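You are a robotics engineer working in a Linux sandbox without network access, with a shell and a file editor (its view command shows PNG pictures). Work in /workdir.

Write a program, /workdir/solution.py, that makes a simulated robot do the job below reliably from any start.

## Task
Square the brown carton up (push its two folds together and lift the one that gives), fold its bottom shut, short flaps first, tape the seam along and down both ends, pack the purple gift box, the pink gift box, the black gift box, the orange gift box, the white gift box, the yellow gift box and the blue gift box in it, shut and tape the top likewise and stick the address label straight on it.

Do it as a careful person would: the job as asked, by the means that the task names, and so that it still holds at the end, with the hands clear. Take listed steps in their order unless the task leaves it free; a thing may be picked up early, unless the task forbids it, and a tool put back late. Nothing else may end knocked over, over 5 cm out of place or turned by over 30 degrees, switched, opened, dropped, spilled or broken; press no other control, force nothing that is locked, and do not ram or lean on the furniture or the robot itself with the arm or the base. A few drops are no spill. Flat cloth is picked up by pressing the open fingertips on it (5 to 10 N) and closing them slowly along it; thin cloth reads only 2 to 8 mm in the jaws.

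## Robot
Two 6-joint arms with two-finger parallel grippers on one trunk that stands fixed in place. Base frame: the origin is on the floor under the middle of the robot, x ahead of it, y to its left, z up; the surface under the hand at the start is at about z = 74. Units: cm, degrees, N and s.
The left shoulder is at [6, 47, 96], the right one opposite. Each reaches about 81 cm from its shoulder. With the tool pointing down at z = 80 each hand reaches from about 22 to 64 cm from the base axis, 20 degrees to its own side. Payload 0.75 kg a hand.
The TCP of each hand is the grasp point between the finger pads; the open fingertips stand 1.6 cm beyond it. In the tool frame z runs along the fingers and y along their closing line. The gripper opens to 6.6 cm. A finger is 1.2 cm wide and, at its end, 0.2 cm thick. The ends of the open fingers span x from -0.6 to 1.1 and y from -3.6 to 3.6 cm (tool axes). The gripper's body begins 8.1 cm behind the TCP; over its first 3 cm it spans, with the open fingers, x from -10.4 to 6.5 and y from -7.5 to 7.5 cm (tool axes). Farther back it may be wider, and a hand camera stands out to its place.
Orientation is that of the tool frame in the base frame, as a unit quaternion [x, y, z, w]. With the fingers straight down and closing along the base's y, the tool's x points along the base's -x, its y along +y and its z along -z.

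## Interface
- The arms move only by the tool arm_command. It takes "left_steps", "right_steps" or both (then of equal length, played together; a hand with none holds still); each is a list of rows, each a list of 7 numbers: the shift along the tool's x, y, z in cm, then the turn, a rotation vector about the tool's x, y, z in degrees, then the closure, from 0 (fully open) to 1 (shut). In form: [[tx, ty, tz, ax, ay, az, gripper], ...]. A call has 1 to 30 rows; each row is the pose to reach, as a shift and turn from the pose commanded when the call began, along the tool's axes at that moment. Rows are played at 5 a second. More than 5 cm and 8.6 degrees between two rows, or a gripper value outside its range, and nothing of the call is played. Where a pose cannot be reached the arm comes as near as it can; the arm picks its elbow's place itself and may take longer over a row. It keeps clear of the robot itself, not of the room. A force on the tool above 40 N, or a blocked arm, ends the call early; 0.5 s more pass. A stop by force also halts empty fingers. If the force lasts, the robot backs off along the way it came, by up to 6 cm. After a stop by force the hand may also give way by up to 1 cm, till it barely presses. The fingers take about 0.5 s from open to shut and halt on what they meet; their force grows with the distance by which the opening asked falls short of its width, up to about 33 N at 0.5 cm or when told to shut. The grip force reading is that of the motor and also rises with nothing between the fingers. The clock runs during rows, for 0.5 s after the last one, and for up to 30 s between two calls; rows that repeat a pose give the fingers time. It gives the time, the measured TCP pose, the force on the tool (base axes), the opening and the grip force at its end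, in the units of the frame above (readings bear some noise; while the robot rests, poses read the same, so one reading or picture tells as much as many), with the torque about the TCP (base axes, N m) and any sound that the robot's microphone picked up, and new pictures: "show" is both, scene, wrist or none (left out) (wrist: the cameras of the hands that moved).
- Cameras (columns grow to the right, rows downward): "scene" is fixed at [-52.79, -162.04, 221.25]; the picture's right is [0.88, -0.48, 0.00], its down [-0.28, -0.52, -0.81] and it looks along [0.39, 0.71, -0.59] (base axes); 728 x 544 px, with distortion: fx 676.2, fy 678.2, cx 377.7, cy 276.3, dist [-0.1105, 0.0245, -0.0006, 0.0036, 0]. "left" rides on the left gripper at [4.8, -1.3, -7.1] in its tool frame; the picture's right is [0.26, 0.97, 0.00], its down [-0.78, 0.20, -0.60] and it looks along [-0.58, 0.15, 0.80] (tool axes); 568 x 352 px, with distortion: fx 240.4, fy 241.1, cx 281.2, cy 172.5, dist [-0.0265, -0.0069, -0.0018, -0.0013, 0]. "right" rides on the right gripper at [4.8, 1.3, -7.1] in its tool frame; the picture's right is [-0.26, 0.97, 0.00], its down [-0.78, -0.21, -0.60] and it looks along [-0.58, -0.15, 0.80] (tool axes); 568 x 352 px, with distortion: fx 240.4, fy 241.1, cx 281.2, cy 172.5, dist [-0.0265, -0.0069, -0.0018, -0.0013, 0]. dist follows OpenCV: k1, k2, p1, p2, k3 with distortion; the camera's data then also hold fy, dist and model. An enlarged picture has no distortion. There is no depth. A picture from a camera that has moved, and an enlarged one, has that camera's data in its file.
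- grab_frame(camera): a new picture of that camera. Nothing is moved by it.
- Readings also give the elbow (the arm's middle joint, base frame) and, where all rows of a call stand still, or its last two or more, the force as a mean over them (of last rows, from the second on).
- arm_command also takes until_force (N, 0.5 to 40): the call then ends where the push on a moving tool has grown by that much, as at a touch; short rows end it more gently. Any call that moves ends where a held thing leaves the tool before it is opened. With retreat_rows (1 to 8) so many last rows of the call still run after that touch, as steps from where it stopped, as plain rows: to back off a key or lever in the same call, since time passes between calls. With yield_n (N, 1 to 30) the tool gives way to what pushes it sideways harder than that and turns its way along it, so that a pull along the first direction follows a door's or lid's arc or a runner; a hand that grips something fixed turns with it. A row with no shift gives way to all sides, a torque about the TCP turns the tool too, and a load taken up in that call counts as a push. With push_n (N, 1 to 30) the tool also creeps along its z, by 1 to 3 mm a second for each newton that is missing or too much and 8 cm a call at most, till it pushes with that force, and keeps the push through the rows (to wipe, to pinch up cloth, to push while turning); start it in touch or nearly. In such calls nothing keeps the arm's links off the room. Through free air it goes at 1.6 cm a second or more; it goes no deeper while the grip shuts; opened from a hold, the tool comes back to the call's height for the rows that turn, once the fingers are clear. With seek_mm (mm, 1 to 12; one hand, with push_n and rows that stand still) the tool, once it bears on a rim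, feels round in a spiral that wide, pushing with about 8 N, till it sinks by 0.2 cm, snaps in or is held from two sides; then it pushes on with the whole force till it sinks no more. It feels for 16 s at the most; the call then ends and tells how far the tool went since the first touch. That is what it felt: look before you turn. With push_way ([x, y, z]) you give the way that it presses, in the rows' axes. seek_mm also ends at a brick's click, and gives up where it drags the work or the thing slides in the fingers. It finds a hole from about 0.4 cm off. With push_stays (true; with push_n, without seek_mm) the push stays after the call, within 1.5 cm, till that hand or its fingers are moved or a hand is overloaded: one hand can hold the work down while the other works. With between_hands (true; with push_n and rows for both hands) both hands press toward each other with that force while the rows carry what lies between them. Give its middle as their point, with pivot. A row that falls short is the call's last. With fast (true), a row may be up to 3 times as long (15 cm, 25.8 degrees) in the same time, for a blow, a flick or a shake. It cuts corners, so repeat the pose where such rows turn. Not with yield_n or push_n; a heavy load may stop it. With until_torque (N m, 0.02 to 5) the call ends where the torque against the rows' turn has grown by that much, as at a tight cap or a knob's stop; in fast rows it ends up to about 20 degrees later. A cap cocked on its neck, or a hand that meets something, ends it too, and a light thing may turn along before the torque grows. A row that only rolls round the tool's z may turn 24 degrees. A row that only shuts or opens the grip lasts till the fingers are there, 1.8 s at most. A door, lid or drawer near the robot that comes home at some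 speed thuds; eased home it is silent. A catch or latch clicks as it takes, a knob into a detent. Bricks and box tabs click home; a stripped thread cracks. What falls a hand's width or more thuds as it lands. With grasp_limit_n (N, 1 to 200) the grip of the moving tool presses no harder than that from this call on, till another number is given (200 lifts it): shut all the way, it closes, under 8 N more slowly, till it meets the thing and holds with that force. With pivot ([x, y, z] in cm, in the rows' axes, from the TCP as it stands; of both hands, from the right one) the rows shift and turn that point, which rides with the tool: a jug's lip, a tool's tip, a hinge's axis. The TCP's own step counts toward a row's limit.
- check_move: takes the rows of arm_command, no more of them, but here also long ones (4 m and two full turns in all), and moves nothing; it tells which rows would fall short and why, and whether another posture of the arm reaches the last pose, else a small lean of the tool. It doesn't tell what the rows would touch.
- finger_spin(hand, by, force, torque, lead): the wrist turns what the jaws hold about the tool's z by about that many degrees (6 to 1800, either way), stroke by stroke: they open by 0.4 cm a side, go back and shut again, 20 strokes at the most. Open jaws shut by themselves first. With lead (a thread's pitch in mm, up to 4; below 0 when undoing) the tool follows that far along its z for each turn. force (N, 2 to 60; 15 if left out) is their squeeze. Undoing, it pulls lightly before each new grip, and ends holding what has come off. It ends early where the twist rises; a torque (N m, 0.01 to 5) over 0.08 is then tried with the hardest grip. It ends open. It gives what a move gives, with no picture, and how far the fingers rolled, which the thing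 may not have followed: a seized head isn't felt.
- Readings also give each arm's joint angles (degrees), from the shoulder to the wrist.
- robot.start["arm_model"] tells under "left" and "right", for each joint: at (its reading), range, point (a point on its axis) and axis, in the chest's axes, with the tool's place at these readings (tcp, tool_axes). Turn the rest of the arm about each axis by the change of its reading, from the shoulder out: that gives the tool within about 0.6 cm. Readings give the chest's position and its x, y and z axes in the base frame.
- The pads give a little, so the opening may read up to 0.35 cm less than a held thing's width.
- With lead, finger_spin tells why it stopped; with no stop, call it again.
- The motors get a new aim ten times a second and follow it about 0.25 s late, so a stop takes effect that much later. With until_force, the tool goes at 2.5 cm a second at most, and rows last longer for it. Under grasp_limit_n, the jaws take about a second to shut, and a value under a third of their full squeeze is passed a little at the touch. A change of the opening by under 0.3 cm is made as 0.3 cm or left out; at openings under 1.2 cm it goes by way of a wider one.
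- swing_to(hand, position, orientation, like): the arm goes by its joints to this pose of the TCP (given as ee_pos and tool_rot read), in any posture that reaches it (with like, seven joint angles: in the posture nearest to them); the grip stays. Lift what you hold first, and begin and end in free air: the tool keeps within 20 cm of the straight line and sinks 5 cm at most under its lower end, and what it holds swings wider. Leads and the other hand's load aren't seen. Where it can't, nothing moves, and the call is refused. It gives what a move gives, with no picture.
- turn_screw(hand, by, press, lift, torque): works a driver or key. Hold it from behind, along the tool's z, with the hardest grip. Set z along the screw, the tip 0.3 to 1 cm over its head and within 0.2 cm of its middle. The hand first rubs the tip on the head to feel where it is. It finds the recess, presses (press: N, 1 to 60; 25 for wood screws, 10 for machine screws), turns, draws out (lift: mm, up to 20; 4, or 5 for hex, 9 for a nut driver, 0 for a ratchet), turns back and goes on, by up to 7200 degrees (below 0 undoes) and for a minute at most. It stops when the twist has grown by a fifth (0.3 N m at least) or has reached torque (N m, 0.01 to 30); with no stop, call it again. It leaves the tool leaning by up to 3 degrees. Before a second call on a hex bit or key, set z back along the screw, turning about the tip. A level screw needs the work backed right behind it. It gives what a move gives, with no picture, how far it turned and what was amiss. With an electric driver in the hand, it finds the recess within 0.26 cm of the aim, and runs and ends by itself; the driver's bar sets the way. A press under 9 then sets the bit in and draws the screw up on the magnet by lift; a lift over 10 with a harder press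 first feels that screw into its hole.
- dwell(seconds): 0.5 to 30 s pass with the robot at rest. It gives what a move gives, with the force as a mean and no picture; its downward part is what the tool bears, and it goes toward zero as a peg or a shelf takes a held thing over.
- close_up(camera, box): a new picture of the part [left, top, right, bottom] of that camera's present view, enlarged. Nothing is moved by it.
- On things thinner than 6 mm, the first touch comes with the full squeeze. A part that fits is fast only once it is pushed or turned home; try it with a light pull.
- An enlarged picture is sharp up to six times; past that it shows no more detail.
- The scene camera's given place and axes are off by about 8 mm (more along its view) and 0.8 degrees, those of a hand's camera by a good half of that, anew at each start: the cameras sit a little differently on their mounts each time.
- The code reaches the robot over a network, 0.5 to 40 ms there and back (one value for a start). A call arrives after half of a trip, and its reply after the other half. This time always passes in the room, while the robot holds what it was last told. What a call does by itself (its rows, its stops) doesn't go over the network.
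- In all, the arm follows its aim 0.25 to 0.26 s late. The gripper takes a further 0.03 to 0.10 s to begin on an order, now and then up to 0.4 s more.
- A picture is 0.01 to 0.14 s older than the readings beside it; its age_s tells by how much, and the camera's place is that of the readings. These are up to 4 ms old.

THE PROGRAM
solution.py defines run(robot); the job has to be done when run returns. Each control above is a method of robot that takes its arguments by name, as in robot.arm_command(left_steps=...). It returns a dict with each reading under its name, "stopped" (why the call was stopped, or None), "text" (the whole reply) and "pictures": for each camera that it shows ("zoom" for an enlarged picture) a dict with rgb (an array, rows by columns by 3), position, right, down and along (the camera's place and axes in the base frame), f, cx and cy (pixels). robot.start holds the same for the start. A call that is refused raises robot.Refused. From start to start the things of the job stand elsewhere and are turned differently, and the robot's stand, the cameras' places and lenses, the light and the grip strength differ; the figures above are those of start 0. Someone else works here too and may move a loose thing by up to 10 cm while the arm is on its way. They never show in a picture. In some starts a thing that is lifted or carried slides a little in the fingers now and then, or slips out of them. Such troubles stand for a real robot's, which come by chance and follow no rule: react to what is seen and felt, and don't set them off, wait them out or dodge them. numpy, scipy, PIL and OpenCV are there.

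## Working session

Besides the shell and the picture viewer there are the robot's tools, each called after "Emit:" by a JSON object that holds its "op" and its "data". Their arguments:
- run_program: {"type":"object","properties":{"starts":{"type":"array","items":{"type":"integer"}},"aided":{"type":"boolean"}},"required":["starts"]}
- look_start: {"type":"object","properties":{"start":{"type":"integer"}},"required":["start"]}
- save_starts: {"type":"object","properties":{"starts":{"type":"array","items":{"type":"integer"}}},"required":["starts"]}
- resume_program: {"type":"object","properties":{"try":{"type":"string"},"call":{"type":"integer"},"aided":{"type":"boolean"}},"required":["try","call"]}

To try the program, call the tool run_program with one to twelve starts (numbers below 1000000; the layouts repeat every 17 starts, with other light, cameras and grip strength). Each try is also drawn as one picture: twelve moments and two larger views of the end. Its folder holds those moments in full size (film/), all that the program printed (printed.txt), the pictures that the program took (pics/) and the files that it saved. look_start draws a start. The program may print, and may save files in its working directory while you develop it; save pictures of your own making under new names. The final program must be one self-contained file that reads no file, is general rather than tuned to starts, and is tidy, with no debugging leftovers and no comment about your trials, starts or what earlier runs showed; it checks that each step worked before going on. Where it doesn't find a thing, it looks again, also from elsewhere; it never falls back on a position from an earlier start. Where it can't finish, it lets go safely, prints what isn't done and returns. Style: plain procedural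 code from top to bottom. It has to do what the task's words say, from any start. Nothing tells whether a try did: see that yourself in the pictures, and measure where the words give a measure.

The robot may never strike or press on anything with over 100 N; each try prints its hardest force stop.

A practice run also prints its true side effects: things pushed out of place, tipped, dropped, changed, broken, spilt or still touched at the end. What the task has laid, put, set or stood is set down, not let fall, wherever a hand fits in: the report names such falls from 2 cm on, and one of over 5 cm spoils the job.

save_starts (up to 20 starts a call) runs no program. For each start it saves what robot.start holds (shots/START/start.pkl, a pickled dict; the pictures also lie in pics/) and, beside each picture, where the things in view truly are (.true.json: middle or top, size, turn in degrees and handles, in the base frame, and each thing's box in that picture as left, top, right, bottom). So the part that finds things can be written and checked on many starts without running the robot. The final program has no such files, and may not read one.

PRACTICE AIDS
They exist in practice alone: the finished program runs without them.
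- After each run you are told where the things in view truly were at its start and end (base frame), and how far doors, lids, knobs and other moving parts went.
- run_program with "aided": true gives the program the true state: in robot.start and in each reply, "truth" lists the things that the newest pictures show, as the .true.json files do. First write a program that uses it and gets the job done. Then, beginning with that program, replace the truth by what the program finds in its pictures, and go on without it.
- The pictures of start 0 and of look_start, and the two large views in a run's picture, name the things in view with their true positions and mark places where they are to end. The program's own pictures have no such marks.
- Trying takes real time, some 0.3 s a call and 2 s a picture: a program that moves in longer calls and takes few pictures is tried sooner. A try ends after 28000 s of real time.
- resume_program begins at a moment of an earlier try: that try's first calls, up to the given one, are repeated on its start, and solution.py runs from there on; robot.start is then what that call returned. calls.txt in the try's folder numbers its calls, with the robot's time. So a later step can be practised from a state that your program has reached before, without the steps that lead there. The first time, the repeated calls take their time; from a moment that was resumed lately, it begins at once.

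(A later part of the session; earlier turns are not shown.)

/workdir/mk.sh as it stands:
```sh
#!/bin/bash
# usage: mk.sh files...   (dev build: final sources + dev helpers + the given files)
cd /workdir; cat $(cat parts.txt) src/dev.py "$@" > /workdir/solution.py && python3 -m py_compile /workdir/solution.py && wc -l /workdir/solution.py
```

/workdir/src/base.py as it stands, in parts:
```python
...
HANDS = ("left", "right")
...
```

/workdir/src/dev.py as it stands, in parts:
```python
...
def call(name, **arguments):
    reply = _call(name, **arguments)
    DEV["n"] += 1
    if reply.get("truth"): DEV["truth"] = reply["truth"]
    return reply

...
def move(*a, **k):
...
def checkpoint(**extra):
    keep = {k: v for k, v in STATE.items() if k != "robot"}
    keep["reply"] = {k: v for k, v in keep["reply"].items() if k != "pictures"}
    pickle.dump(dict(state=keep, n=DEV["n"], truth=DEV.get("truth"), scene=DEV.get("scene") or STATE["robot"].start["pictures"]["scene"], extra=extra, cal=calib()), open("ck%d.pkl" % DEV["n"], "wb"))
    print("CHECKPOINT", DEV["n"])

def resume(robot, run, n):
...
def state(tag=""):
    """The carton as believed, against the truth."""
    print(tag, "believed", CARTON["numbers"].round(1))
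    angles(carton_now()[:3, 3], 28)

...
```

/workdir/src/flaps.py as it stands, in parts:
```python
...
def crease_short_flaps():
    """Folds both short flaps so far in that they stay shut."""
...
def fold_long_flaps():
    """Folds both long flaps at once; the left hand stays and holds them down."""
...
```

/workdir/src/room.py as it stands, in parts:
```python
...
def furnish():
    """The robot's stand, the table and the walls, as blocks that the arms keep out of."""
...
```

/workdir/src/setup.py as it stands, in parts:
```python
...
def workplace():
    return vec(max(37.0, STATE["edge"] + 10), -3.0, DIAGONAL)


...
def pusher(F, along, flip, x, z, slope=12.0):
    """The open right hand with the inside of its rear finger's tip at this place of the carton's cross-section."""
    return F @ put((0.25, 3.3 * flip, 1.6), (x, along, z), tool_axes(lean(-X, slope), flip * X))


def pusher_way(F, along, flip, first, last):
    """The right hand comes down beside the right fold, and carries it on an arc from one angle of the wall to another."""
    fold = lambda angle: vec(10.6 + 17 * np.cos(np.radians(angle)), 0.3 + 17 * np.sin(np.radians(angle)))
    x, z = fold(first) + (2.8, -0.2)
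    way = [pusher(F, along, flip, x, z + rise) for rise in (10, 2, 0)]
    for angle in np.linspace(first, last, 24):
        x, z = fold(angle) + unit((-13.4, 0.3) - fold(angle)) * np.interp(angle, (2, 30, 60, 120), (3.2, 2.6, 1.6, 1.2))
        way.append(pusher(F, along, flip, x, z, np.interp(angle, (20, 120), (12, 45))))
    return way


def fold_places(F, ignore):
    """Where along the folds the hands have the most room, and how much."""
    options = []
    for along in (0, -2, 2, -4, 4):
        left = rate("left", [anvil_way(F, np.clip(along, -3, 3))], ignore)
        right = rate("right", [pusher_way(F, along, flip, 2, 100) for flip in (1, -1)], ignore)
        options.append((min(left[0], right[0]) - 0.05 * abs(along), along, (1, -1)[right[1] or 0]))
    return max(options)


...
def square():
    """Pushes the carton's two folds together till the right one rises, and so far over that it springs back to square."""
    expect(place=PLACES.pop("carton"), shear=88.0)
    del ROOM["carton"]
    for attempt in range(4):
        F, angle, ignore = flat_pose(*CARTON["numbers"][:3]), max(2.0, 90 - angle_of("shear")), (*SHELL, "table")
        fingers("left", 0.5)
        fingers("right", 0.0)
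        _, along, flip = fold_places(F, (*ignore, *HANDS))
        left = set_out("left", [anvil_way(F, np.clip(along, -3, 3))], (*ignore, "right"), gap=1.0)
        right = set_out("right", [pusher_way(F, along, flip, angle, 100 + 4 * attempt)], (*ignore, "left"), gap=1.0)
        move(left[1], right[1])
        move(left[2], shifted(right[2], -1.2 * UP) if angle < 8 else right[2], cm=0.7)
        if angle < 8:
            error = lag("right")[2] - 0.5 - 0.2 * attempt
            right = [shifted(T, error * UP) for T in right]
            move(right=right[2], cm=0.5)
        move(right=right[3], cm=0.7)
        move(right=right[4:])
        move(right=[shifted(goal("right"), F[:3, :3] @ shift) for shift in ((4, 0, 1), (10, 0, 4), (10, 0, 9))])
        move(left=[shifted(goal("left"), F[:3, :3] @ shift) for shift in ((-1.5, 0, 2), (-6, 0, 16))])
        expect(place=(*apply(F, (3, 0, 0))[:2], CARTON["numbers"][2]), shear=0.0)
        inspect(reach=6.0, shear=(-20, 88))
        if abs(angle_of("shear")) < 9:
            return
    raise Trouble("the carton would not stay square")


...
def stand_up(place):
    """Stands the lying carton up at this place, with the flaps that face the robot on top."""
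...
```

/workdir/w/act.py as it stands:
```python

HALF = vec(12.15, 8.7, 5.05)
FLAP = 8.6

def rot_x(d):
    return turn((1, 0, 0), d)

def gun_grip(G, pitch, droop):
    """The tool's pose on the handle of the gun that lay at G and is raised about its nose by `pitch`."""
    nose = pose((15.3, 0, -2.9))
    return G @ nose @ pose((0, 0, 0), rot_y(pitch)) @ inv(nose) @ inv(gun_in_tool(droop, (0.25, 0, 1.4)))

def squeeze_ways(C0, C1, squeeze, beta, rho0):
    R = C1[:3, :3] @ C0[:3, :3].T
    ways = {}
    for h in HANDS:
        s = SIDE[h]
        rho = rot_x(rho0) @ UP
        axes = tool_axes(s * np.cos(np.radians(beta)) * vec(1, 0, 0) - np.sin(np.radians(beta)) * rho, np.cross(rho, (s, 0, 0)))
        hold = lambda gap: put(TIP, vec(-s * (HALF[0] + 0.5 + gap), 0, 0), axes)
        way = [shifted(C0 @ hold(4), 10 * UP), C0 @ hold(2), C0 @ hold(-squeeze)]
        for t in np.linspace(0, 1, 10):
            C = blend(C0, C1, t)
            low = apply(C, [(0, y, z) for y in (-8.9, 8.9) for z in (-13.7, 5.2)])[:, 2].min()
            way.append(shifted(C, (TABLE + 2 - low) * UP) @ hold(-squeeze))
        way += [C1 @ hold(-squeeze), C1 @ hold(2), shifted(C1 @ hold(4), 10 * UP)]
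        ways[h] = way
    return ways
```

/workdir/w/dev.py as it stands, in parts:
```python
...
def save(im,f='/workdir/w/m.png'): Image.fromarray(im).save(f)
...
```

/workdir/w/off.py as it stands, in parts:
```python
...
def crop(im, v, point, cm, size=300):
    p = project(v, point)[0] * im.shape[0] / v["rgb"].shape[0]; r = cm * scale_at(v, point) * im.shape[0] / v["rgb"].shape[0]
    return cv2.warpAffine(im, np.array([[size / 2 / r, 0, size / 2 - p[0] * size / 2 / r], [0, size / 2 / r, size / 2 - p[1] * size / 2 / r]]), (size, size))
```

Emit:
{"op": "resume_program", "data": {"try": "074_start15", "call": 43, "aided": true}}

```text
start 15: the program ran to its end; ended at 194 s after 91 calls; force stops 0; side effects: none; picture: runs/078_start15/film.png
truly, at the start (base frame, cm): purple gift box middle [44.2, 43.7, 75.9], turned 147.0 degrees; brown carton inside top [36.7, 9.8, 82.8], turned -62.0 degrees; pink gift box middle [31.4, 39.9, 75.9], turned -76.0 degrees; black gift box middle [35.4, 30.9, 75.9], turned 38.0 degrees; orange gift box middle [43.5, 31.7, 75.9], turned -176.0 degrees; white gift box middle [56.0, -49.5, 75.9], turned 161.0 degrees; yellow gift box middle [36.6, -50.0, 75.9], turned 69.0 degrees; blue gift box middle [75.6, -32.7, 75.9], turned -15.0 degrees; address label middle [61.0, 25.5, 81.5], turned -52.0 degrees; brown carton left bottom flap middle [31.1, 10.8, 74.9], turned to 0.0 degrees (shut 90.0, open 0.0); brown carton left wall middle [39.0, 14.9, 74.9], turned to 2.0 degrees (shut 90.0, open 0.0); brown carton front bottom flap middle [32.3, 7.5, 74.2], turned to 0.0 degrees (shut 90.0, open 0.0); brown carton left top flap middle [47.0, 19.1, 74.9], turned to 0.0 degrees (shut 90.0, open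 0.0); brown carton back bottom flap middle [40.2, -7.6, 75.2], turned to 0.0 degrees (shut 90.0, open 0.0); brown carton front top flap middle [49.0, 16.2, 74.2], turned to 0.0 degrees (shut 90.0, open 0.0); brown carton right bottom flap middle [42.2, -10.5, 74.5], turned to -0.0 degrees (shut 90.0, open 0.0)
truly, at the end (base frame, cm): brown carton middle [43.1, 8.3, 74.2], turned -79.0 degrees; purple gift box middle [44.2, 43.7, 75.9], turned 147.0 degrees; pink gift box middle [31.4, 39.9, 75.9], turned -76.0 degrees; black gift box middle [51.4, 51.8, 75.9], turned 6.0 degrees; orange gift box middle [35.4, 51.8, 75.9], turned -171.0 degrees; white gift box middle [56.0, -49.5, 75.9], turned 161.0 degrees; yellow gift box middle [36.6, -50.0, 75.9], turned 69.0 degrees; blue gift box middle [75.6, -32.7, 75.9], turned -15.0 degrees; address label middle [61.0, 25.5, 81.5], turned -52.0 degrees; brown carton left wall middle [41.6, 16.2, 81.9], turned to 60.9 degrees (shut 90.0, open 0.0); brown carton left top flap middle [50.4, 17.9, 81.9], turned to -0.0 degrees (shut 90.0, open 0.0); brown carton left bottom flap middle [32.7, 14.5, 81.9], turned to -0.0 degrees (shut 90.0, open 0.0); brown carton front top flap middle [52.3, 10.1, 74.2], turned to 0.2 degrees (shut 90.0, open 0.0); brown carton back wall middle [44.7, 0.2, 89.4], turned to 119.1 degrees (shut 90.0, open 0.0); brown carton front bottom flap middle [33.9, 6.5, 74.2], turned to 0.2 degrees (shut 90.0, open 0.0); brown carton back bottom flap middle [35.4, -1.6, 89.4], turned to 0.0 degrees (shut 90.0, open 0.0)
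truly, parts that move: brown carton left bottom flap turns from 90 (shut) to 0 (open) degrees: 0 at the start, 0 to 0 on the way, -0 at the end; brown carton left wall turns from 90 (shut) to 0 (open) degrees: 2 at the start, 2 to 132.6 on the way, 60.9 at the end; brown carton front bottom flap turns from 90 (shut) to 0 (open) degrees: 0 at the start, 0 to 0.2 on the way, 0.2 at the end; brown carton left top flap turns from 90 (shut) to 0 (open) degrees: 0 at the start, 0 to 0 on the way, -0 at the end; brown carton back bottom flap turns from 90 (shut) to 0 (open) degrees: 0 at the start, 0 to 0 on the way, 0 at the end; brown carton front top flap turns from 90 (shut) to 0 (open) degrees: 0 at the start, 0 to 0.2 on the way, 0.2 at the end; brown carton right bottom flap turns from 90 (shut) to 0 (open) degrees: -0 at the start, -0 to -0 on the way, 0 at the end; brown carton back wall turns from 90 (shut) to 0 (open) degrees: 178 at the start, 47.4 to 178 on the way, 119.1 at the end
   vs truth: gun 0.4 0.0 0; pur 0.5 0.2 0; pin 0.5 0.2 0; whi 0.4 -0.0 0; yel 0.5 -0.1 0; blu 0.4 -0.0 0; car 0.5 -0.1 0; bla 0.4 0.4 -7
[ 42.78  11.14 -78.82]
CHECKPOINT 115
TROUBLE 134 the right hand cannot get there
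```

```bash
cd /workdir; tail -22 runs/078_start15/calls.txt | cut -c1-150; ls runs/078_start15/*.png | tail -5; grep -n "135\|dwell" -r runs/021_*/printed.txt | head; ls w/*.py | tr '\n' ' '
```

```text
113 159.9 s grab_frame
114 160.0 s close_up
115 160.7 s grab_frame
116 163.0 s arm_command
117 165.4 s arm_command
118 167.5 s swing_to
119 168.8 s swing_to
120 169.9 s arm_command
121 171.4 s arm_command
122 172.5 s arm_command
123 174.9 s arm_command
124 180.0 s arm_command
125 181.9 s arm_command
126 183.7 s arm_command
127 185.6 s swing_to
128 185.6 s grab_frame
129 187.4 s swing_to
130 187.5 s grab_frame
131 187.6 s close_up
132 190.1 s arm_command
133 191.2 s arm_command
134 193.6 s swing_to
runs/078_start15/z048.png
runs/078_start15/z090.png
runs/078_start15/z102.png
runs/078_start15/z114.png
runs/078_start15/z131.png
17:    25 C ([46.1, -3.9, 77.0], -89.0, 7); bB 0; bW 45; i ([42.7, -4.3, 86.1], -89.0, None); lB 0; lT 0; lW 135; rW 135
21:    27 C ([48.6, -2.3, 75.8], -84.0, 8); bT 0; bW 45; i ([44.4, -3.9, 84.5], -84.0, None); lB 0; lT 0; lW 135; rW 135
w/act.py w/act2.py w/act3.py w/d1.py w/d2.py w/dev.py w/dry.py w/dry_patch.py w/e1.py w/e10.py w/e11.py w/e12.py w/e13.py w/e14.py w/e15.py w/e16.py w/e17.py w/e18.py w/e19.py w/e2.py w/e20.py w/e21.py w/e22.py w/e23.py w/e24.py w/e25.py w/e26.py w/e27.py w/e28.py w/e29.py w/e3.py w/e30.py w/e31.py w/e32.py w/e33.py w/e34.py w/e35.py w/e36.py w/e37.py w/e38.py w/e39.py w/e4.py w/e40.py w/e41.py w/e42.py w/e43.py w/e44.py w/e5.py w/e6.py w/e7.py w/e8.py w/e9.py w/fl.py w/gun.py w/lay.py w/maps.py w/mklay.py w/mos.py w/motion_old.py w/off.py w/survey_old.py w/t1.py w/t10.py w/t11.py w/t12.py w/t13.py w/t14.py w/t15.py w/t16.py w/t2.py w/t3.py w/t4.py w/t5.py w/t6.py w/t7.py w/t8.py w/t9.py w/truths.py w/up.py w/v1.py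 w/v10.py w/v11.py w/v12.py w/v13.py w/v14.py w/v2.py w/v3.py w/v4.py w/v5.py w/v6.py w/v7.py w/v8.py w/v9.py w/vision_old.py 
```

View /workdir/runs/078_start15/film.png

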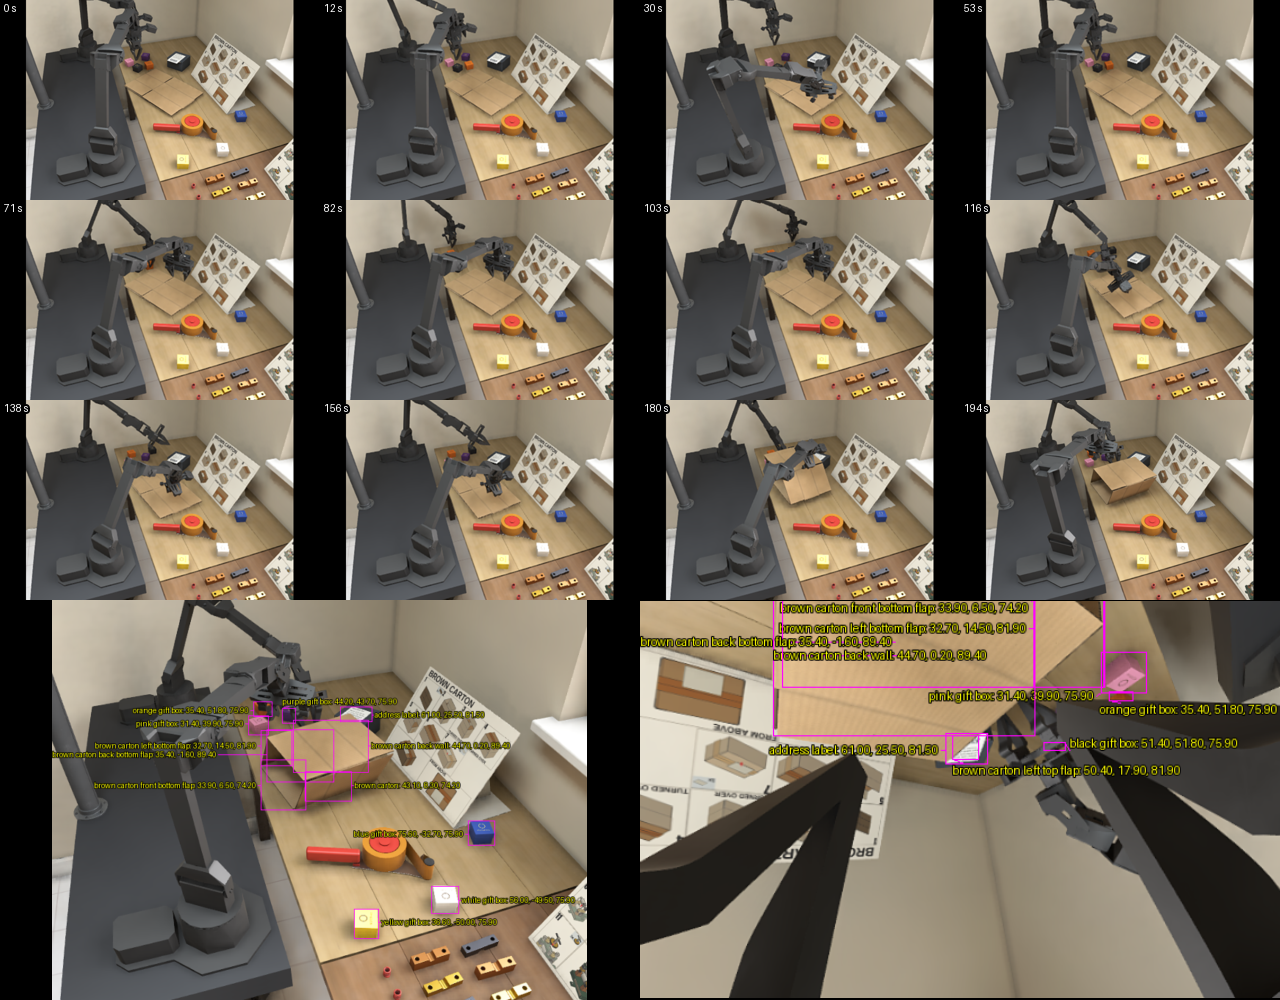

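```bash
cd /workdir; python3 - <<'E'
s=open('src/setup.py').read()
s=s.replace('''        _, along, flip = fold_places(F, (*ignore, *HANDS))
''','''        along = fold_places(F, (*ignore, *HANDS))[1]
''')
s=s.replace('''[pusher_way(F, along, flip, angle, 100 + 4 * attempt)]''','''[pusher_way(F, along, flip, angle, 100 + 4 * attempt) for flip in (1, -1)]''')
s=s.replace('''        options.append((min(left[0], right[0]) - 0.05 * abs(along), along, (1, -1)[right[1] or 0]))''','''        options.append((min(left[0], right[0]) - 0.05 * abs(along), along))''')
s=s.replace('''    way = [pusher(F, along, flip, x, z + rise) for rise in (10, 2, 0)]''','''    way = [pusher(F, along, flip, x, z + rise, np.interp(first, (20, 120), (12, 45))) for rise in (8 if first < 8 else 4, 2, 0)]''')
s=s.replace('''        move(right=right[4:])
''','''        move(right=right[4:])
        call("dwell", seconds=20)
''')
open('src/setup.py','w').write(s)
E
cat > w/e44.py <<'E'

def trial(robot):
    resume(robot, 78, 115); furnish()
    square(); state("squared"); checkpoint()
    stand_up(workplace()); state("stood"); checkpoint()
    crease_short_flaps(); state("short"); checkpoint()
    fold_long_flaps(); state("long"); checkpoint()
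E
./mk.sh w/e44.py;  OMP_NUM_THREADS=1 python3 w/dry.py 'expect(place=PLACES.pop("carton"), shear=30.0); del ROOM["carton"];F=flat_pose(*CARTON["numbers"][:3]); print([rate("right",[pusher_way(F, 0, f, 60, 104)],(*SHELL,"left"))[0] for f in (1,-1)])'
```

```text
1667 /workdir/solution.py
start 0 [np.float64(0.9663265238403824), np.float64(0.9844874895718666)]
ok 0 calls 0s
start 4 [np.float64(0.9709563389649826), np.float64(0.9893539884315141)]
ok 0 calls 0s
start 9 [np.float64(0.971738474980102), np.float64(0.9899518224041641)]
ok 0 calls 0s
start 12 [np.float64(0.9782845965959002), np.float64(0.985642089719321)]
ok 0 calls 0s
start 13 [np.float64(0.9797344884990519), np.float64(0.9870339079171087)]
ok 0 calls 0s
start 15 [-9.0, -9.0]
ok 0 calls 0s
start 16 [np.float64(0.981679376334178), np.float64(0.9890033496532075)]
ok 0 calls 0s
```

Emit:
{"op": "resume_program", "data": {"try": "078_start15", "call": 115, "aided": true}}

```text
start 15: the program ran to its end; ended at 288 s after 58 calls; force stops 0; side effects: order carton back bottom is still touched; picture: runs/079_start15/film.png
truly, at the start (base frame, cm): purple gift box middle [44.2, 43.7, 75.9], turned 147.0 degrees; brown carton inside top [36.7, 9.8, 82.8], turned -62.0 degrees; pink gift box middle [31.4, 39.9, 75.9], turned -76.0 degrees; black gift box middle [35.4, 30.9, 75.9], turned 38.0 degrees; orange gift box middle [43.5, 31.7, 75.9], turned -176.0 degrees; white gift box middle [56.0, -49.5, 75.9], turned 161.0 degrees; yellow gift box middle [36.6, -50.0, 75.9], turned 69.0 degrees; blue gift box middle [75.6, -32.7, 75.9], turned -15.0 degrees; address label middle [61.0, 25.5, 81.5], turned -52.0 degrees; brown carton left bottom flap middle [31.1, 10.8, 74.9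], turned to 0.0 degrees (shut 90.0, open 0.0); brown carton left wall middle [39.0, 14.9, 74.9], turned to 2.0 degrees (shut 90.0, open 0.0); brown carton front bottom flap middle [32.3, 7.5, 74.2], turned to 0.0 degrees (shut 90.0, open 0.0); brown carton left top flap middle [47.0, 19.1, 74.9], turned to 0.0 degrees (shut 90.0, open 0.0); brown carton back bottom flap middle [40.2, -7.6, 75.2], turned to 0.0 degrees (shut 90.0, open 0.0); brown carton front top flap middle [49.0, 16.2, 74.2], turned to 0.0 degrees (shut 90.0, open 0.0); brown carton right bottom flap middle [42.2, -10.5, 74.5], turned to -0.0 degrees (shut 90.0, open 0.0)
truly, at the end (base frame, cm): brown carton middle [38.3, -8.0, 87.6], turned -28.0 degrees; brown carton inside top [42.4, -0.3, 92.1], turned -28.0 degrees; pink gift box middle [31.4, 39.9, 75.9], turned -76.0 degrees; black gift box middle [51.4, 51.8, 75.9], turned 6.0 degrees; orange gift box middle [35.4, 51.8, 75.9], turned -170.0 degrees; white gift box middle [56.0, -49.5, 75.9], turned 161.0 degrees; yellow gift box middle [36.6, -50.0, 75.9], turned 69.0 degrees; blue gift box middle [75.6, -32.7, 75.9], turned -15.0 degrees; address label middle [61.0, 25.5, 81.5], turned -52.0 degrees; brown carton front bottom flap middle [38.4, -7.9, 97.0], turned to 1.1 degrees (shut 90.0, open 0.0); brown carton left bottom flap middle [35.6, 3.1, 91.7], turned to 97.9 degrees (shut 90.0, open 0.0); brown carton back bottom flap middle [45.5, 4.2, 95.6], turned to 48.0 degrees (shut 90.0, open 0.0); brown carton right bottom flap middle [49.8, -4.0, 91.7], turned to 98.5 degrees (shut 90.0, open 0.0); brown carton left wall middle [31.9, 5.2, 87.6], turned to 87.7 degrees (shut 90.0, open 0.0); brown carton back wall middle [47.0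, 7.1, 87.6], turned to 92.3 degrees (shut 90.0, open 0.0); brown carton right wall middle [53.5, -6.1, 87.6], turned to 87.7 degrees (shut 90.0, open 0.0)
truly, parts that move: brown carton left bottom flap turns from 90 (shut) to 0 (open) degrees: 0 at the start, 0 to 162.5 on the way, 97.9 at the end; brown carton left wall turns from 90 (shut) to 0 (open) degrees: 2 at the start, 2 to 135 on the way, 87.7 at the end; brown carton front bottom flap turns from 90 (shut) to 0 (open) degrees: 0 at the start, -1.5 to 1.3 on the way, 1.1 at the end; brown carton left top flap turns from 90 (shut) to 0 (open) degrees: 0 at the start, 0 to 0 on the way, -0 at the end; brown carton back bottom flap turns from 90 (shut) to 0 (open) degrees: 0 at the start, -3.8 to 48 on the way, 48 at the end; brown carton front top flap turns from 90 (shut) to 0 (open) degrees: 0 at the start, 0 to 2.2 on the way, 2.2 at the end; brown carton right bottom flap turns from 90 (shut) to 0 (open) degrees: -0 at the start, -0 to 163.8 on the way, 98.5 at the end; brown carton right wall turns from 90 (shut) to 0 (open) degrees: 2 at the start, 2 to 135 on the way, 87.7 at the end
squared believed [ 43.8   6.2 -79.3  -1.9  -0.3  -0.2  -2.2  -1.6]
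    133 C ([43.4, 5.9, 74.2], -79.0, 0); bB 0; bW 86; i ([39.0, 5.1, 82.8], -79.0, None); lB 0; lW 93; rB 0; rW 93
CHECKPOINT 133
stood believed [ 36.6  -2.6 -48.9   2.8  -0.2  -0.7   0.   -0.3]
    151 C ([29.2, -7.9, 87.6], -49.0, 90); bB 0; bW 93; fB 0; i ([35.7, -2.2, 92.1], -49.0, None); lB 0; lW 86; rB 0; rW 86
CHECKPOINT 151
short believed [ 36.4  -2.5 -48.2   2.2  -1.7  -1.2  97.4  99.1]
    166 C ([29.1, -8.1, 87.6], -48.0, 90); bB -1; bW 92; fB -1; i ([35.6, -2.3, 92.1], -48.0, None); lB 98; lW 87; rB 98
CHECKPOINT 166
long believed [ 36.4  -2.5 -48.2   2.2  90.   90.   97.4  99.1]
    173 C ([38.3, -8.0, 87.6], -28.0, 90); bB 48; bW 92; fB 1; i ([42.4, -0.3, 92.1], -28.0, None); lB 97; lW 87; rB 98
CHECKPOINT 173
```

```bash
cd /workdir; cat w/e22.py; cat w/e23.py; cat w/gun.py; python3 - <<'E'
from PIL import Image
import glob
f=sorted(glob.glob('/workdir/runs/079_start15/film/*')); print(f[-3:])
im=Image.open('/workdir/runs/079_start15/film.png'); im.crop((0,600,1280,1000)).save('/workdir/w/m.png')
E
```

```text
def trial(robot):
    resume(robot, 37, 70)
    mid = vec(38.8, -5.5, 92.9); u = heading(85); v = heading(-5)
    C0 = pose(mid, rot_z(85)); C1 = pose(vec(37, -5, 92.9), rot_z(135))
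    def pinch(roll):
        G = pose(mid - 8.6 * v + 6.5 * UP, tool_axes(lean(u, 35), roll * v))
        return [shifted(G, 7 * UP), G] + [blend(C0, C1, t) @ inv(C0) @ G for t in (0.33, 0.66, 1)]
    way, q = choose("right", [pinch(r) for r in (1, -1)])
    move(left=shifted(goal("left"), u * 12))
    STATE["right"]["grip"] = 0.0
    swing("right", way[0], q); move(right=way[1]); fingers("right", 1, 5); move(right=way[2:], cm=1.5, degrees=3); fingers("right", 0.5)
    move(right=shifted(way[-1], 8 * UP)); fingers("right", 1); angles(mid, 22)
    mid, u, v = carton_now()
    checkpoint()
    ways = {}
    A = np.arange(-20, 111, 10)
    for h in HANDS:
        s = SIDE[h]; n = -s * v
        toward = np.sign((SHOULDER[h] - mid) @ u) * u
        def fold(side, roll):
            R = tool_axes(unit(lean(n, 33) - toward * np.tan(np.radians(side))), turn(UP, roll) @ u)
            W = [put(TIP, p, R) for p in flap_tips(mid - 8.55 * n, n, A, 6.0)]
            return [shifted(W[0], UP * 6)] + W
        ways[h], q = choose(h, [fold(side, roll) for side in (0, 15, 25) for roll in (0, 180)])
        swing(h, ways[h][0], q)
    L, R = ways["left"], ways["right"]
    for a, b in ((1, 6), (6, 10), (10, 13), (13, 15)):
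        move(left=L[a:b], right=R[a:b], cm=1.0); show("left"); show("right"); angles(mid, 22)
    checkpoint()
    move(left=shifted(L[12], UP * 10 + v * 3), right=shifted(R[12], UP * 10 - v * 3)); angles(mid, 22)
    checkpoint()

def trial(robot):
    resume(robot, 42, 89)
    mid = vec(37.1, -5.3, 92.9); u = heading(131); v = heading(41)
    tip = apply(goal("right"), TIP)
    Rr = turn(u, -22) @ goal("right")[:3, :3]
    if Rr[2, 2] < goal("right")[2, 2]: Rr = turn(u, 22) @ goal("right")[:3, :3]
    move(right=put(TIP, vec(*tip[:2], 92.0), Rr), left=shifted(goal("left"), UP * 11 + v * 5)); angles(mid, 22)
    g = np.radians(38); w = u * np.sin(g) + v * np.cos(g); c = u * np.cos(g) - v * np.sin(g)
    def hold(roll):
        R = tool_axes(lean(-w, 48), roll * c)
        W = [put(TIP, p + 3.45 * c, R) for p in flap_tips(mid + 8.55 * v - 6.5 * u, -v, np.arange(25, 96, 10), 6.6)]
        return [shifted(W[0], 3 * UP + 2 * w)] + W + [shifted(W[-1], -1.0 * UP)]
    way, q = choose("left", [hold(r) for r in (1,)])
    STATE["left"]["grip"] = 0.0
    move(left=way[:2]); move(left=way[2:], cm=1); show("left"); angles(mid, 22)
    move(right=shifted(goal("right"), UP * 12 - v * 8)); show("left"); angles(mid, 22)
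    dzoom(vec(46, -33, 76), 18); g = truth("red tape gun") or dict(centre=(46.2, -33.2, 76.7), yaw=-3); print(g)
    G = pose(vec(*g["centre"][:2], 76.7), rot_z(g["yaw"]))
    T = G @ inv(gun_in_tool(0))
    STATE["right"]["grip"] = 0.0
    swing("right", shifted(T, UP * 22)); move(right=shifted(T, UP * 4)); move(right=T, cm=1); fingers("right", 1, 5, grasp_limit_n=200); show("right"); gun("gripped")
    checkpoint(G=G)
    move(right=shifted(T, UP * 27), cm=2); gun("lifted")
    STATE["right"]["load"] = (vec(0, 1, 8), 4.5 * UP)
    M = inv(gun_in_tool(135))
    A = gun_pose(vec(40, -30, 82), -u, 90) @ M
    move(right=A); show("right"); gun("turned")
    checkpoint(G=G)
    fingers("right", 1, 8, grasp_limit_n=10); gun("loose"); fingers("right", 1, 6, grasp_limit_n=200); gun("firm"); snap("right")
    checkpoint(G=G)

ROLLER = vec(14.15, -5.1, 0.0)
GRIP = vec(-7.5, -1.69, 0.0)

def gun_in_tool(droop, pivot=(0, 0, -0.3), along=GRIP[0]):
    return pose(pivot, rot_y(droop) @ np.diag([-1.0, 1.0, -1.0])) @ pose(-vec(along, GRIP[1], 0))

def gun_pose(roller, d, psi):
    """Gun pose with the roller's centre there, travelling along d, the handle psi degrees over d."""
    x = -(d * np.cos(np.radians(psi)) + UP * np.sin(np.radians(psi)))
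    z = np.cross(UP, d)
    return put(ROLLER, roller, np.column_stack([x, np.cross(z, x), z]))

def gun(tag, X=None, radius=22, cams=()):
    dzoom(apply(at("right"), (0, 0, 6)) if X is None else X, radius)
    for cam in (None,) + tuple(cams):
        if cam: snap(cam)
        g = truth("red tape gun")
        extra = [x for x in things() if "tape" in x["name"] and "gun" not in x["name"]]
        if extra: print(extra)
        if g:
            I = inv(at("right")); c = apply(I, g["centre"]); hd = apply(I, g["handles"][0])
            print("   ", tag, DEV["n"], cam, "tilt", g.get("tilt"), "yaw", g["yaw"], "centre", g["centre"], "handle", g["handles"][0], "in tool", c.round(1), hd.round(1), "droop", round(np.degrees(np.arctan2(c[2] - hd[2], hd[0] - c[0]))), "w", opening("right"))
['/workdir/runs/079_start15/film/09_222s.png', '/workdir/runs/079_start15/film/10_265s.png', '/workdir/runs/079_start15/film/11_288s.png']
```

View /workdir/w/m.png

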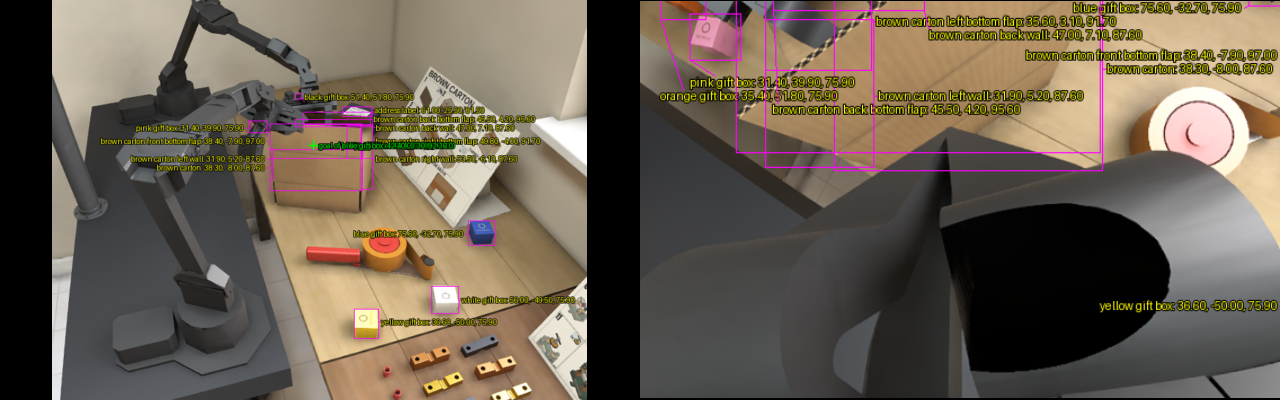

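```bash
cd /workdir; for f in e26 e28 e30 e31 e34; do echo "## $f"; cat w/$f.py; done; grep -n "def gun_grip" -A8 w/act.py; cat w/t14.py
```

```text
## e26

def trial(robot):
    resume(robot, 46, 124)
    mid = vec(36.5, -5.0, 92.9); u = heading(130); v = heading(40)
    K = pose((4.96, 2.19, 8.01), Rotation.from_matrix([[0.697, -0.034, -0.716], [0.025, 0.999, -0.023], [0.717, -0.001, 0.697]]).as_matrix()); M = inv(K); RP = apply(K, ROLLER)
    STATE["right"]["load"] = (apply(K, (2, 0, 0)), 2.5 * UP)
    P = lambda a, c, psi, b=-0.4: gun_pose(mid + a * u + b * v + c * UP, -u, psi) @ M
    def look(tag):
        r = apply(at("right"), RP) - mid
        print(DEV["n"], tag, "roller", np.array([r @ u, r @ v, r[2]]).round(1), "lag", lag("right", RP).round(1), "F", np.round(STATE["reply"]["right_wrist_force"]), "w", opening("right"))
        gun(tag, mid + (r @ u) * u, 13)
    move(right=P(8.0, -4.5, 88), cm=0.7); look("press")
    move(right=P(8.0, -1, 88), cm=0.7); look("up")
    move(right=[P(9.5, 0.5, 84), P(11, 1.3, 78), P(10.5, 1.0, 72), P(9.5, -1.0, 68), P(9, -2.0, 65)], cm=0.7); look("over")
    move(right=[P(7, -2.0, 65)], cm=0.7); look("along")
    checkpoint()
    move(right=P(7, 4, 70), cm=0.7); look("lift")
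    move(right=[P(7, 5, 75, -8), P(-10, 5, 75, -14)]); look("away"); angles(mid + 8 * u, 10)
## e28

def trial(robot):
    resume(robot, 47, 132)
    mid = vec(36.5, -5.0, 92.9); u = heading(130); v = heading(40)
    K = pose((4.96, 2.19, 8.01), Rotation.from_matrix([[0.697, -0.034, -0.716], [0.025, 0.999, -0.023], [0.717, -0.001, 0.697]]).as_matrix()); M = inv(K); RP = apply(K, ROLLER)
    P = lambda a, c, psi, b=-0.4: gun_pose(mid + a * u + b * v + c * UP, -u, psi) @ M
    def look(tag):
        r = apply(at("right"), RP) - mid
        print(DEV["n"], tag, "roller", np.array([r @ u, r @ v, r[2]]).round(1), "F", np.round(STATE["reply"]["right_wrist_force"]), "w", opening("right"))
    move(right=[P(11.5, -1, 70), P(12.5, 2, 70), P(10.5, 2, 68), P(10, 0, 68)], cm=1); look("top")
    L = goal("left")
    move(left=[shifted(L, 4 * UP), shifted(L, 4 * UP + 7 * v + 3 * u)]); fingers("left", 1); move(left=shifted(L, 0.5 * UP + 6.5 * v + 3 * u), cm=1); show("left")
    angles(mid, 16)
    checkpoint()
    for a, c in ((7, 1.5), (3, 1.0), (-1, 0.5), (-5, 0.0), (-9, -0.5), (-11, -1.0)):
        move(right=[P(a + 3, c, 62), P(a, c, 62)], cm=1); look("at %s" % c); gun("", mid, 16)
    checkpoint()
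## e30

def trial(robot):
    resume(robot, 49, 149)
    mid = vec(36.5, -5.0, 92.9); u = heading(130); v = heading(40)
    K = pose((4.96, 2.19, 8.01), Rotation.from_matrix([[0.697, -0.034, -0.716], [0.025, 0.999, -0.023], [0.717, -0.001, 0.697]]).as_matrix()); M = inv(K); RP = apply(K, ROLLER)
    P = lambda a, c, psi, b=-0.4: gun_pose(mid + a * u + b * v + c * UP, -u, psi) @ M
    def look(tag):
        r = apply(at("right"), RP) - mid
        print(DEV["n"], tag, "roller", np.array([r @ u, r @ v, r[2]]).round(1), "F", np.round(STATE["reply"]["right_wrist_force"]), "w", opening("right"), joints("right").round())
        dzoom(mid - 13 * u - 2 * UP, 7)
    move(right=[P(-13, -0.3, 50), P(-15, 0, 40), P(-15, -1.5, 30), P(-12.5, -1.5, 25)], cm=0.7, degrees=4)
    for a, c, psi in ((-11, -1.5, 25), (-10, -1.5, 25), (-10, -3, 25), (-10, -4.5, 25), (-10, -6, 25), (-15, -6, 25), (-20, -5, 45)):
        move(right=P(a, c, psi), cm=0.7, degrees=4); look("%s %s %s" % (a, c, psi))
    checkpoint()
    move(left=shifted(goal("left"), 10 * UP))
    for R in (tool_axes(lean(-u, 50), -v), tool_axes(lean(-u, 50), v)):
        T = pose(mid + 24 * u + 6 * UP, R); q, m = best_posture("left", [T]); print(q, m)
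        if m > 0: break
    STATE["left"]["grip"] = 0.0
    swing("left", T, q); fingers("left", 0); snap("left")
## e31

def trial(robot):
    resume(robot, 54, 165)
    mid = vec(36.5, -5.0, 92.9); u = heading(130); v = heading(40)
    K = pose((4.96, 2.19, 8.01), Rotation.from_matrix([[0.697, -0.034, -0.716], [0.025, 0.999, -0.023], [0.717, -0.001, 0.697]]).as_matrix()); M = inv(K); RP = apply(K, ROLLER)
    P = lambda a, c, psi, b=-0.4: gun_pose(mid + a * u + b * v + c * UP, -u, psi) @ M
    def look(tag):
        r = apply(at("right"), RP) - mid
        print(DEV["n"], tag, "roller", np.array([r @ u, r @ v, r[2]]).round(1), "F", np.round(STATE["reply"]["right_wrist_force"]), "w", opening("right"), joints("right").round())
        dzoom(mid - 15 * u - 3 * UP, 9)
    for part in (((-15, -0.5, 25), (-10.5, -0.5, 25), (-10.5, -5, 25), (-15.5, -5, 25)), ((-15.5, -5, 60),), ((-15, -8, 60),), ((-12.5, -8, 60),), ((-17, -6, 45),), ((-20, -5, 45),), ((-22, -5, 45),), ((-24, -5, 45),), ((-26, -5, 45),)):
        move(right=[P(*p) for p in part], cm=0.7, degrees=4); look(str(part[-1]))
    checkpoint()
## e34

def trial(robot):
    resume(robot, 55, 183)
    G = pose(vec(46.2, -33.2, 76.9), rot_z(-3))
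    move(right=shifted(goal("right"), UP * 8)); 
    move(right=shifted(gun_grip(G, 70, 135), 6 * UP)); gun("over")
    move(right=[gun_grip(G, p, np.interp(p, [0, 70], [20, 135])) for p in (70, 60, 50, 40)], cm=1.5); gun("half")
    STATE["right"]["load"] = None
    move(right=[gun_grip(G, p, np.interp(p, [0, 70], [20, 135])) for p in (30, 20, 10, 0)], cm=1.5); gun("down")
    fingers("right", 0.0, 4); move(right=shifted(goal("right"), 15 * UP)); gun("free")
    checkpoint()
    g = truth("red tape gun"); G = pose(vec(*g["centre"][:2], 76.9), rot_z(g["yaw"]))
    T = gun_grip(G, 0, 20)
    move(right=shifted(T, 4 * UP)); move(right=T, cm=1); fingers("right", 1, 5); gun("gripped", cams=["right"])
    move(right=[gun_grip(G, p, np.interp(p, [0, 90], [20, 135])) for p in range(0, 91, 10)], cm=1.5); gun("raised")
    move(right=shifted(goal("right"), 4 * UP)); gun("lifted")
    move(right=pose(goal("right")[:3, 3], turn(goal("right")[:3, 1], -15) @ goal("right")[:3, :3])); gun("tilted", cams=["right"])
    checkpoint()
8:def gun_grip(G, pitch, droop):
9-    """The tool's pose on the handle of the gun that lay at G and is raised about its nose by `pitch`."""
10-    nose = pose((15.3, 0, -2.9))
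11-    return G @ nose @ pose((0, 0, 0), rot_y(pitch)) @ inv(nose) @ inv(gun_in_tool(droop, (0.25, 0, 1.4)))
12-
13-def squeeze_ways(C0, C1, squeeze, beta, rho0):
14-    R = C1[:3, :3] @ C0[:3, :3].T
15-    ways = {}
16-    for h in HANDS:
exec(open("/workdir/w/off.py").read())
D = true_scene(14)
ims = []
def K_of(x): return pose(x[:3], rot_y(x[3]) @ np.diag([-1.0, 1.0, -1.0]) @ from_rotvec([x[4], 0, x[5]])) @ pose((7.5, 1.72, 0))
for f in ("043_*/r111", "044_*/r117", "045_*/r131"):
    p = load("runs/%s.pkl" % f); v = view_of(p); T = p["tools"]["right"]
    best = None
    for d in (110, 120, 130, 140):
      for z in (-0.5, 0.7):
        x, e, s = fit_edges([v], lambda x: (gun_solids(T @ K_of(x)), [v["eye"]]), [0, 0, z, d, 0, 0], [1, .3, 1, 10, 2, 2], (24, 16, 10, 6, 4, 3, 2))
        if best is None or s > best[2]: best = x, e, s
    x, e, s = best; print(f, x, e, s, "roller in tool", apply(K_of(x), ROLLER), "centre", K_of(x)[:3, 3])
    ims.append(overlay(v, gun_solids(T @ K_of(x)), 1.25))
for f in ("045_*/z130",):
    p = load("runs/%s.pkl" % f); v = view_of(p); T = p["tools"]["right"]; v["eye"] = D @ v["eye"]
    ims.append(overlay(v, gun_solids(T @ K_of(x)), 0.9))
mosaic(ims, 2)
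print("truth - read", vec(30.4, 2.6, 112.6) - (T @ K_of(x))[:3, 3])
G = T @ K_of(x)
y, e, s = fit_edges([v], lambda y: (gun_solids(pose(G[:3, 3] + y[:3], from_rotvec(y[3:]) @ G[:3, :3]))[1:4], [v["eye"]]), np.r_[vec(30.4, 2.6, 112.6) - G[:3, 3], 0, 0, 0], [.1, .1, .1, 2, 2, 2], (30, 20, 12, 6, 4, 3), others=gun_solids(G)[4:])
G2 = pose(G[:3, 3] + y[:3], from_rotvec(y[3:]) @ G[:3, :3]); print(y, e, s, apply(G2, ROLLER) - apply(G, ROLLER), apply(inv(T), apply(G2, ROLLER)), (inv(T) @ G2).round(3).tolist())
mosaic([overlay(v, gun_solids(G2), 0.8)], 1)
```

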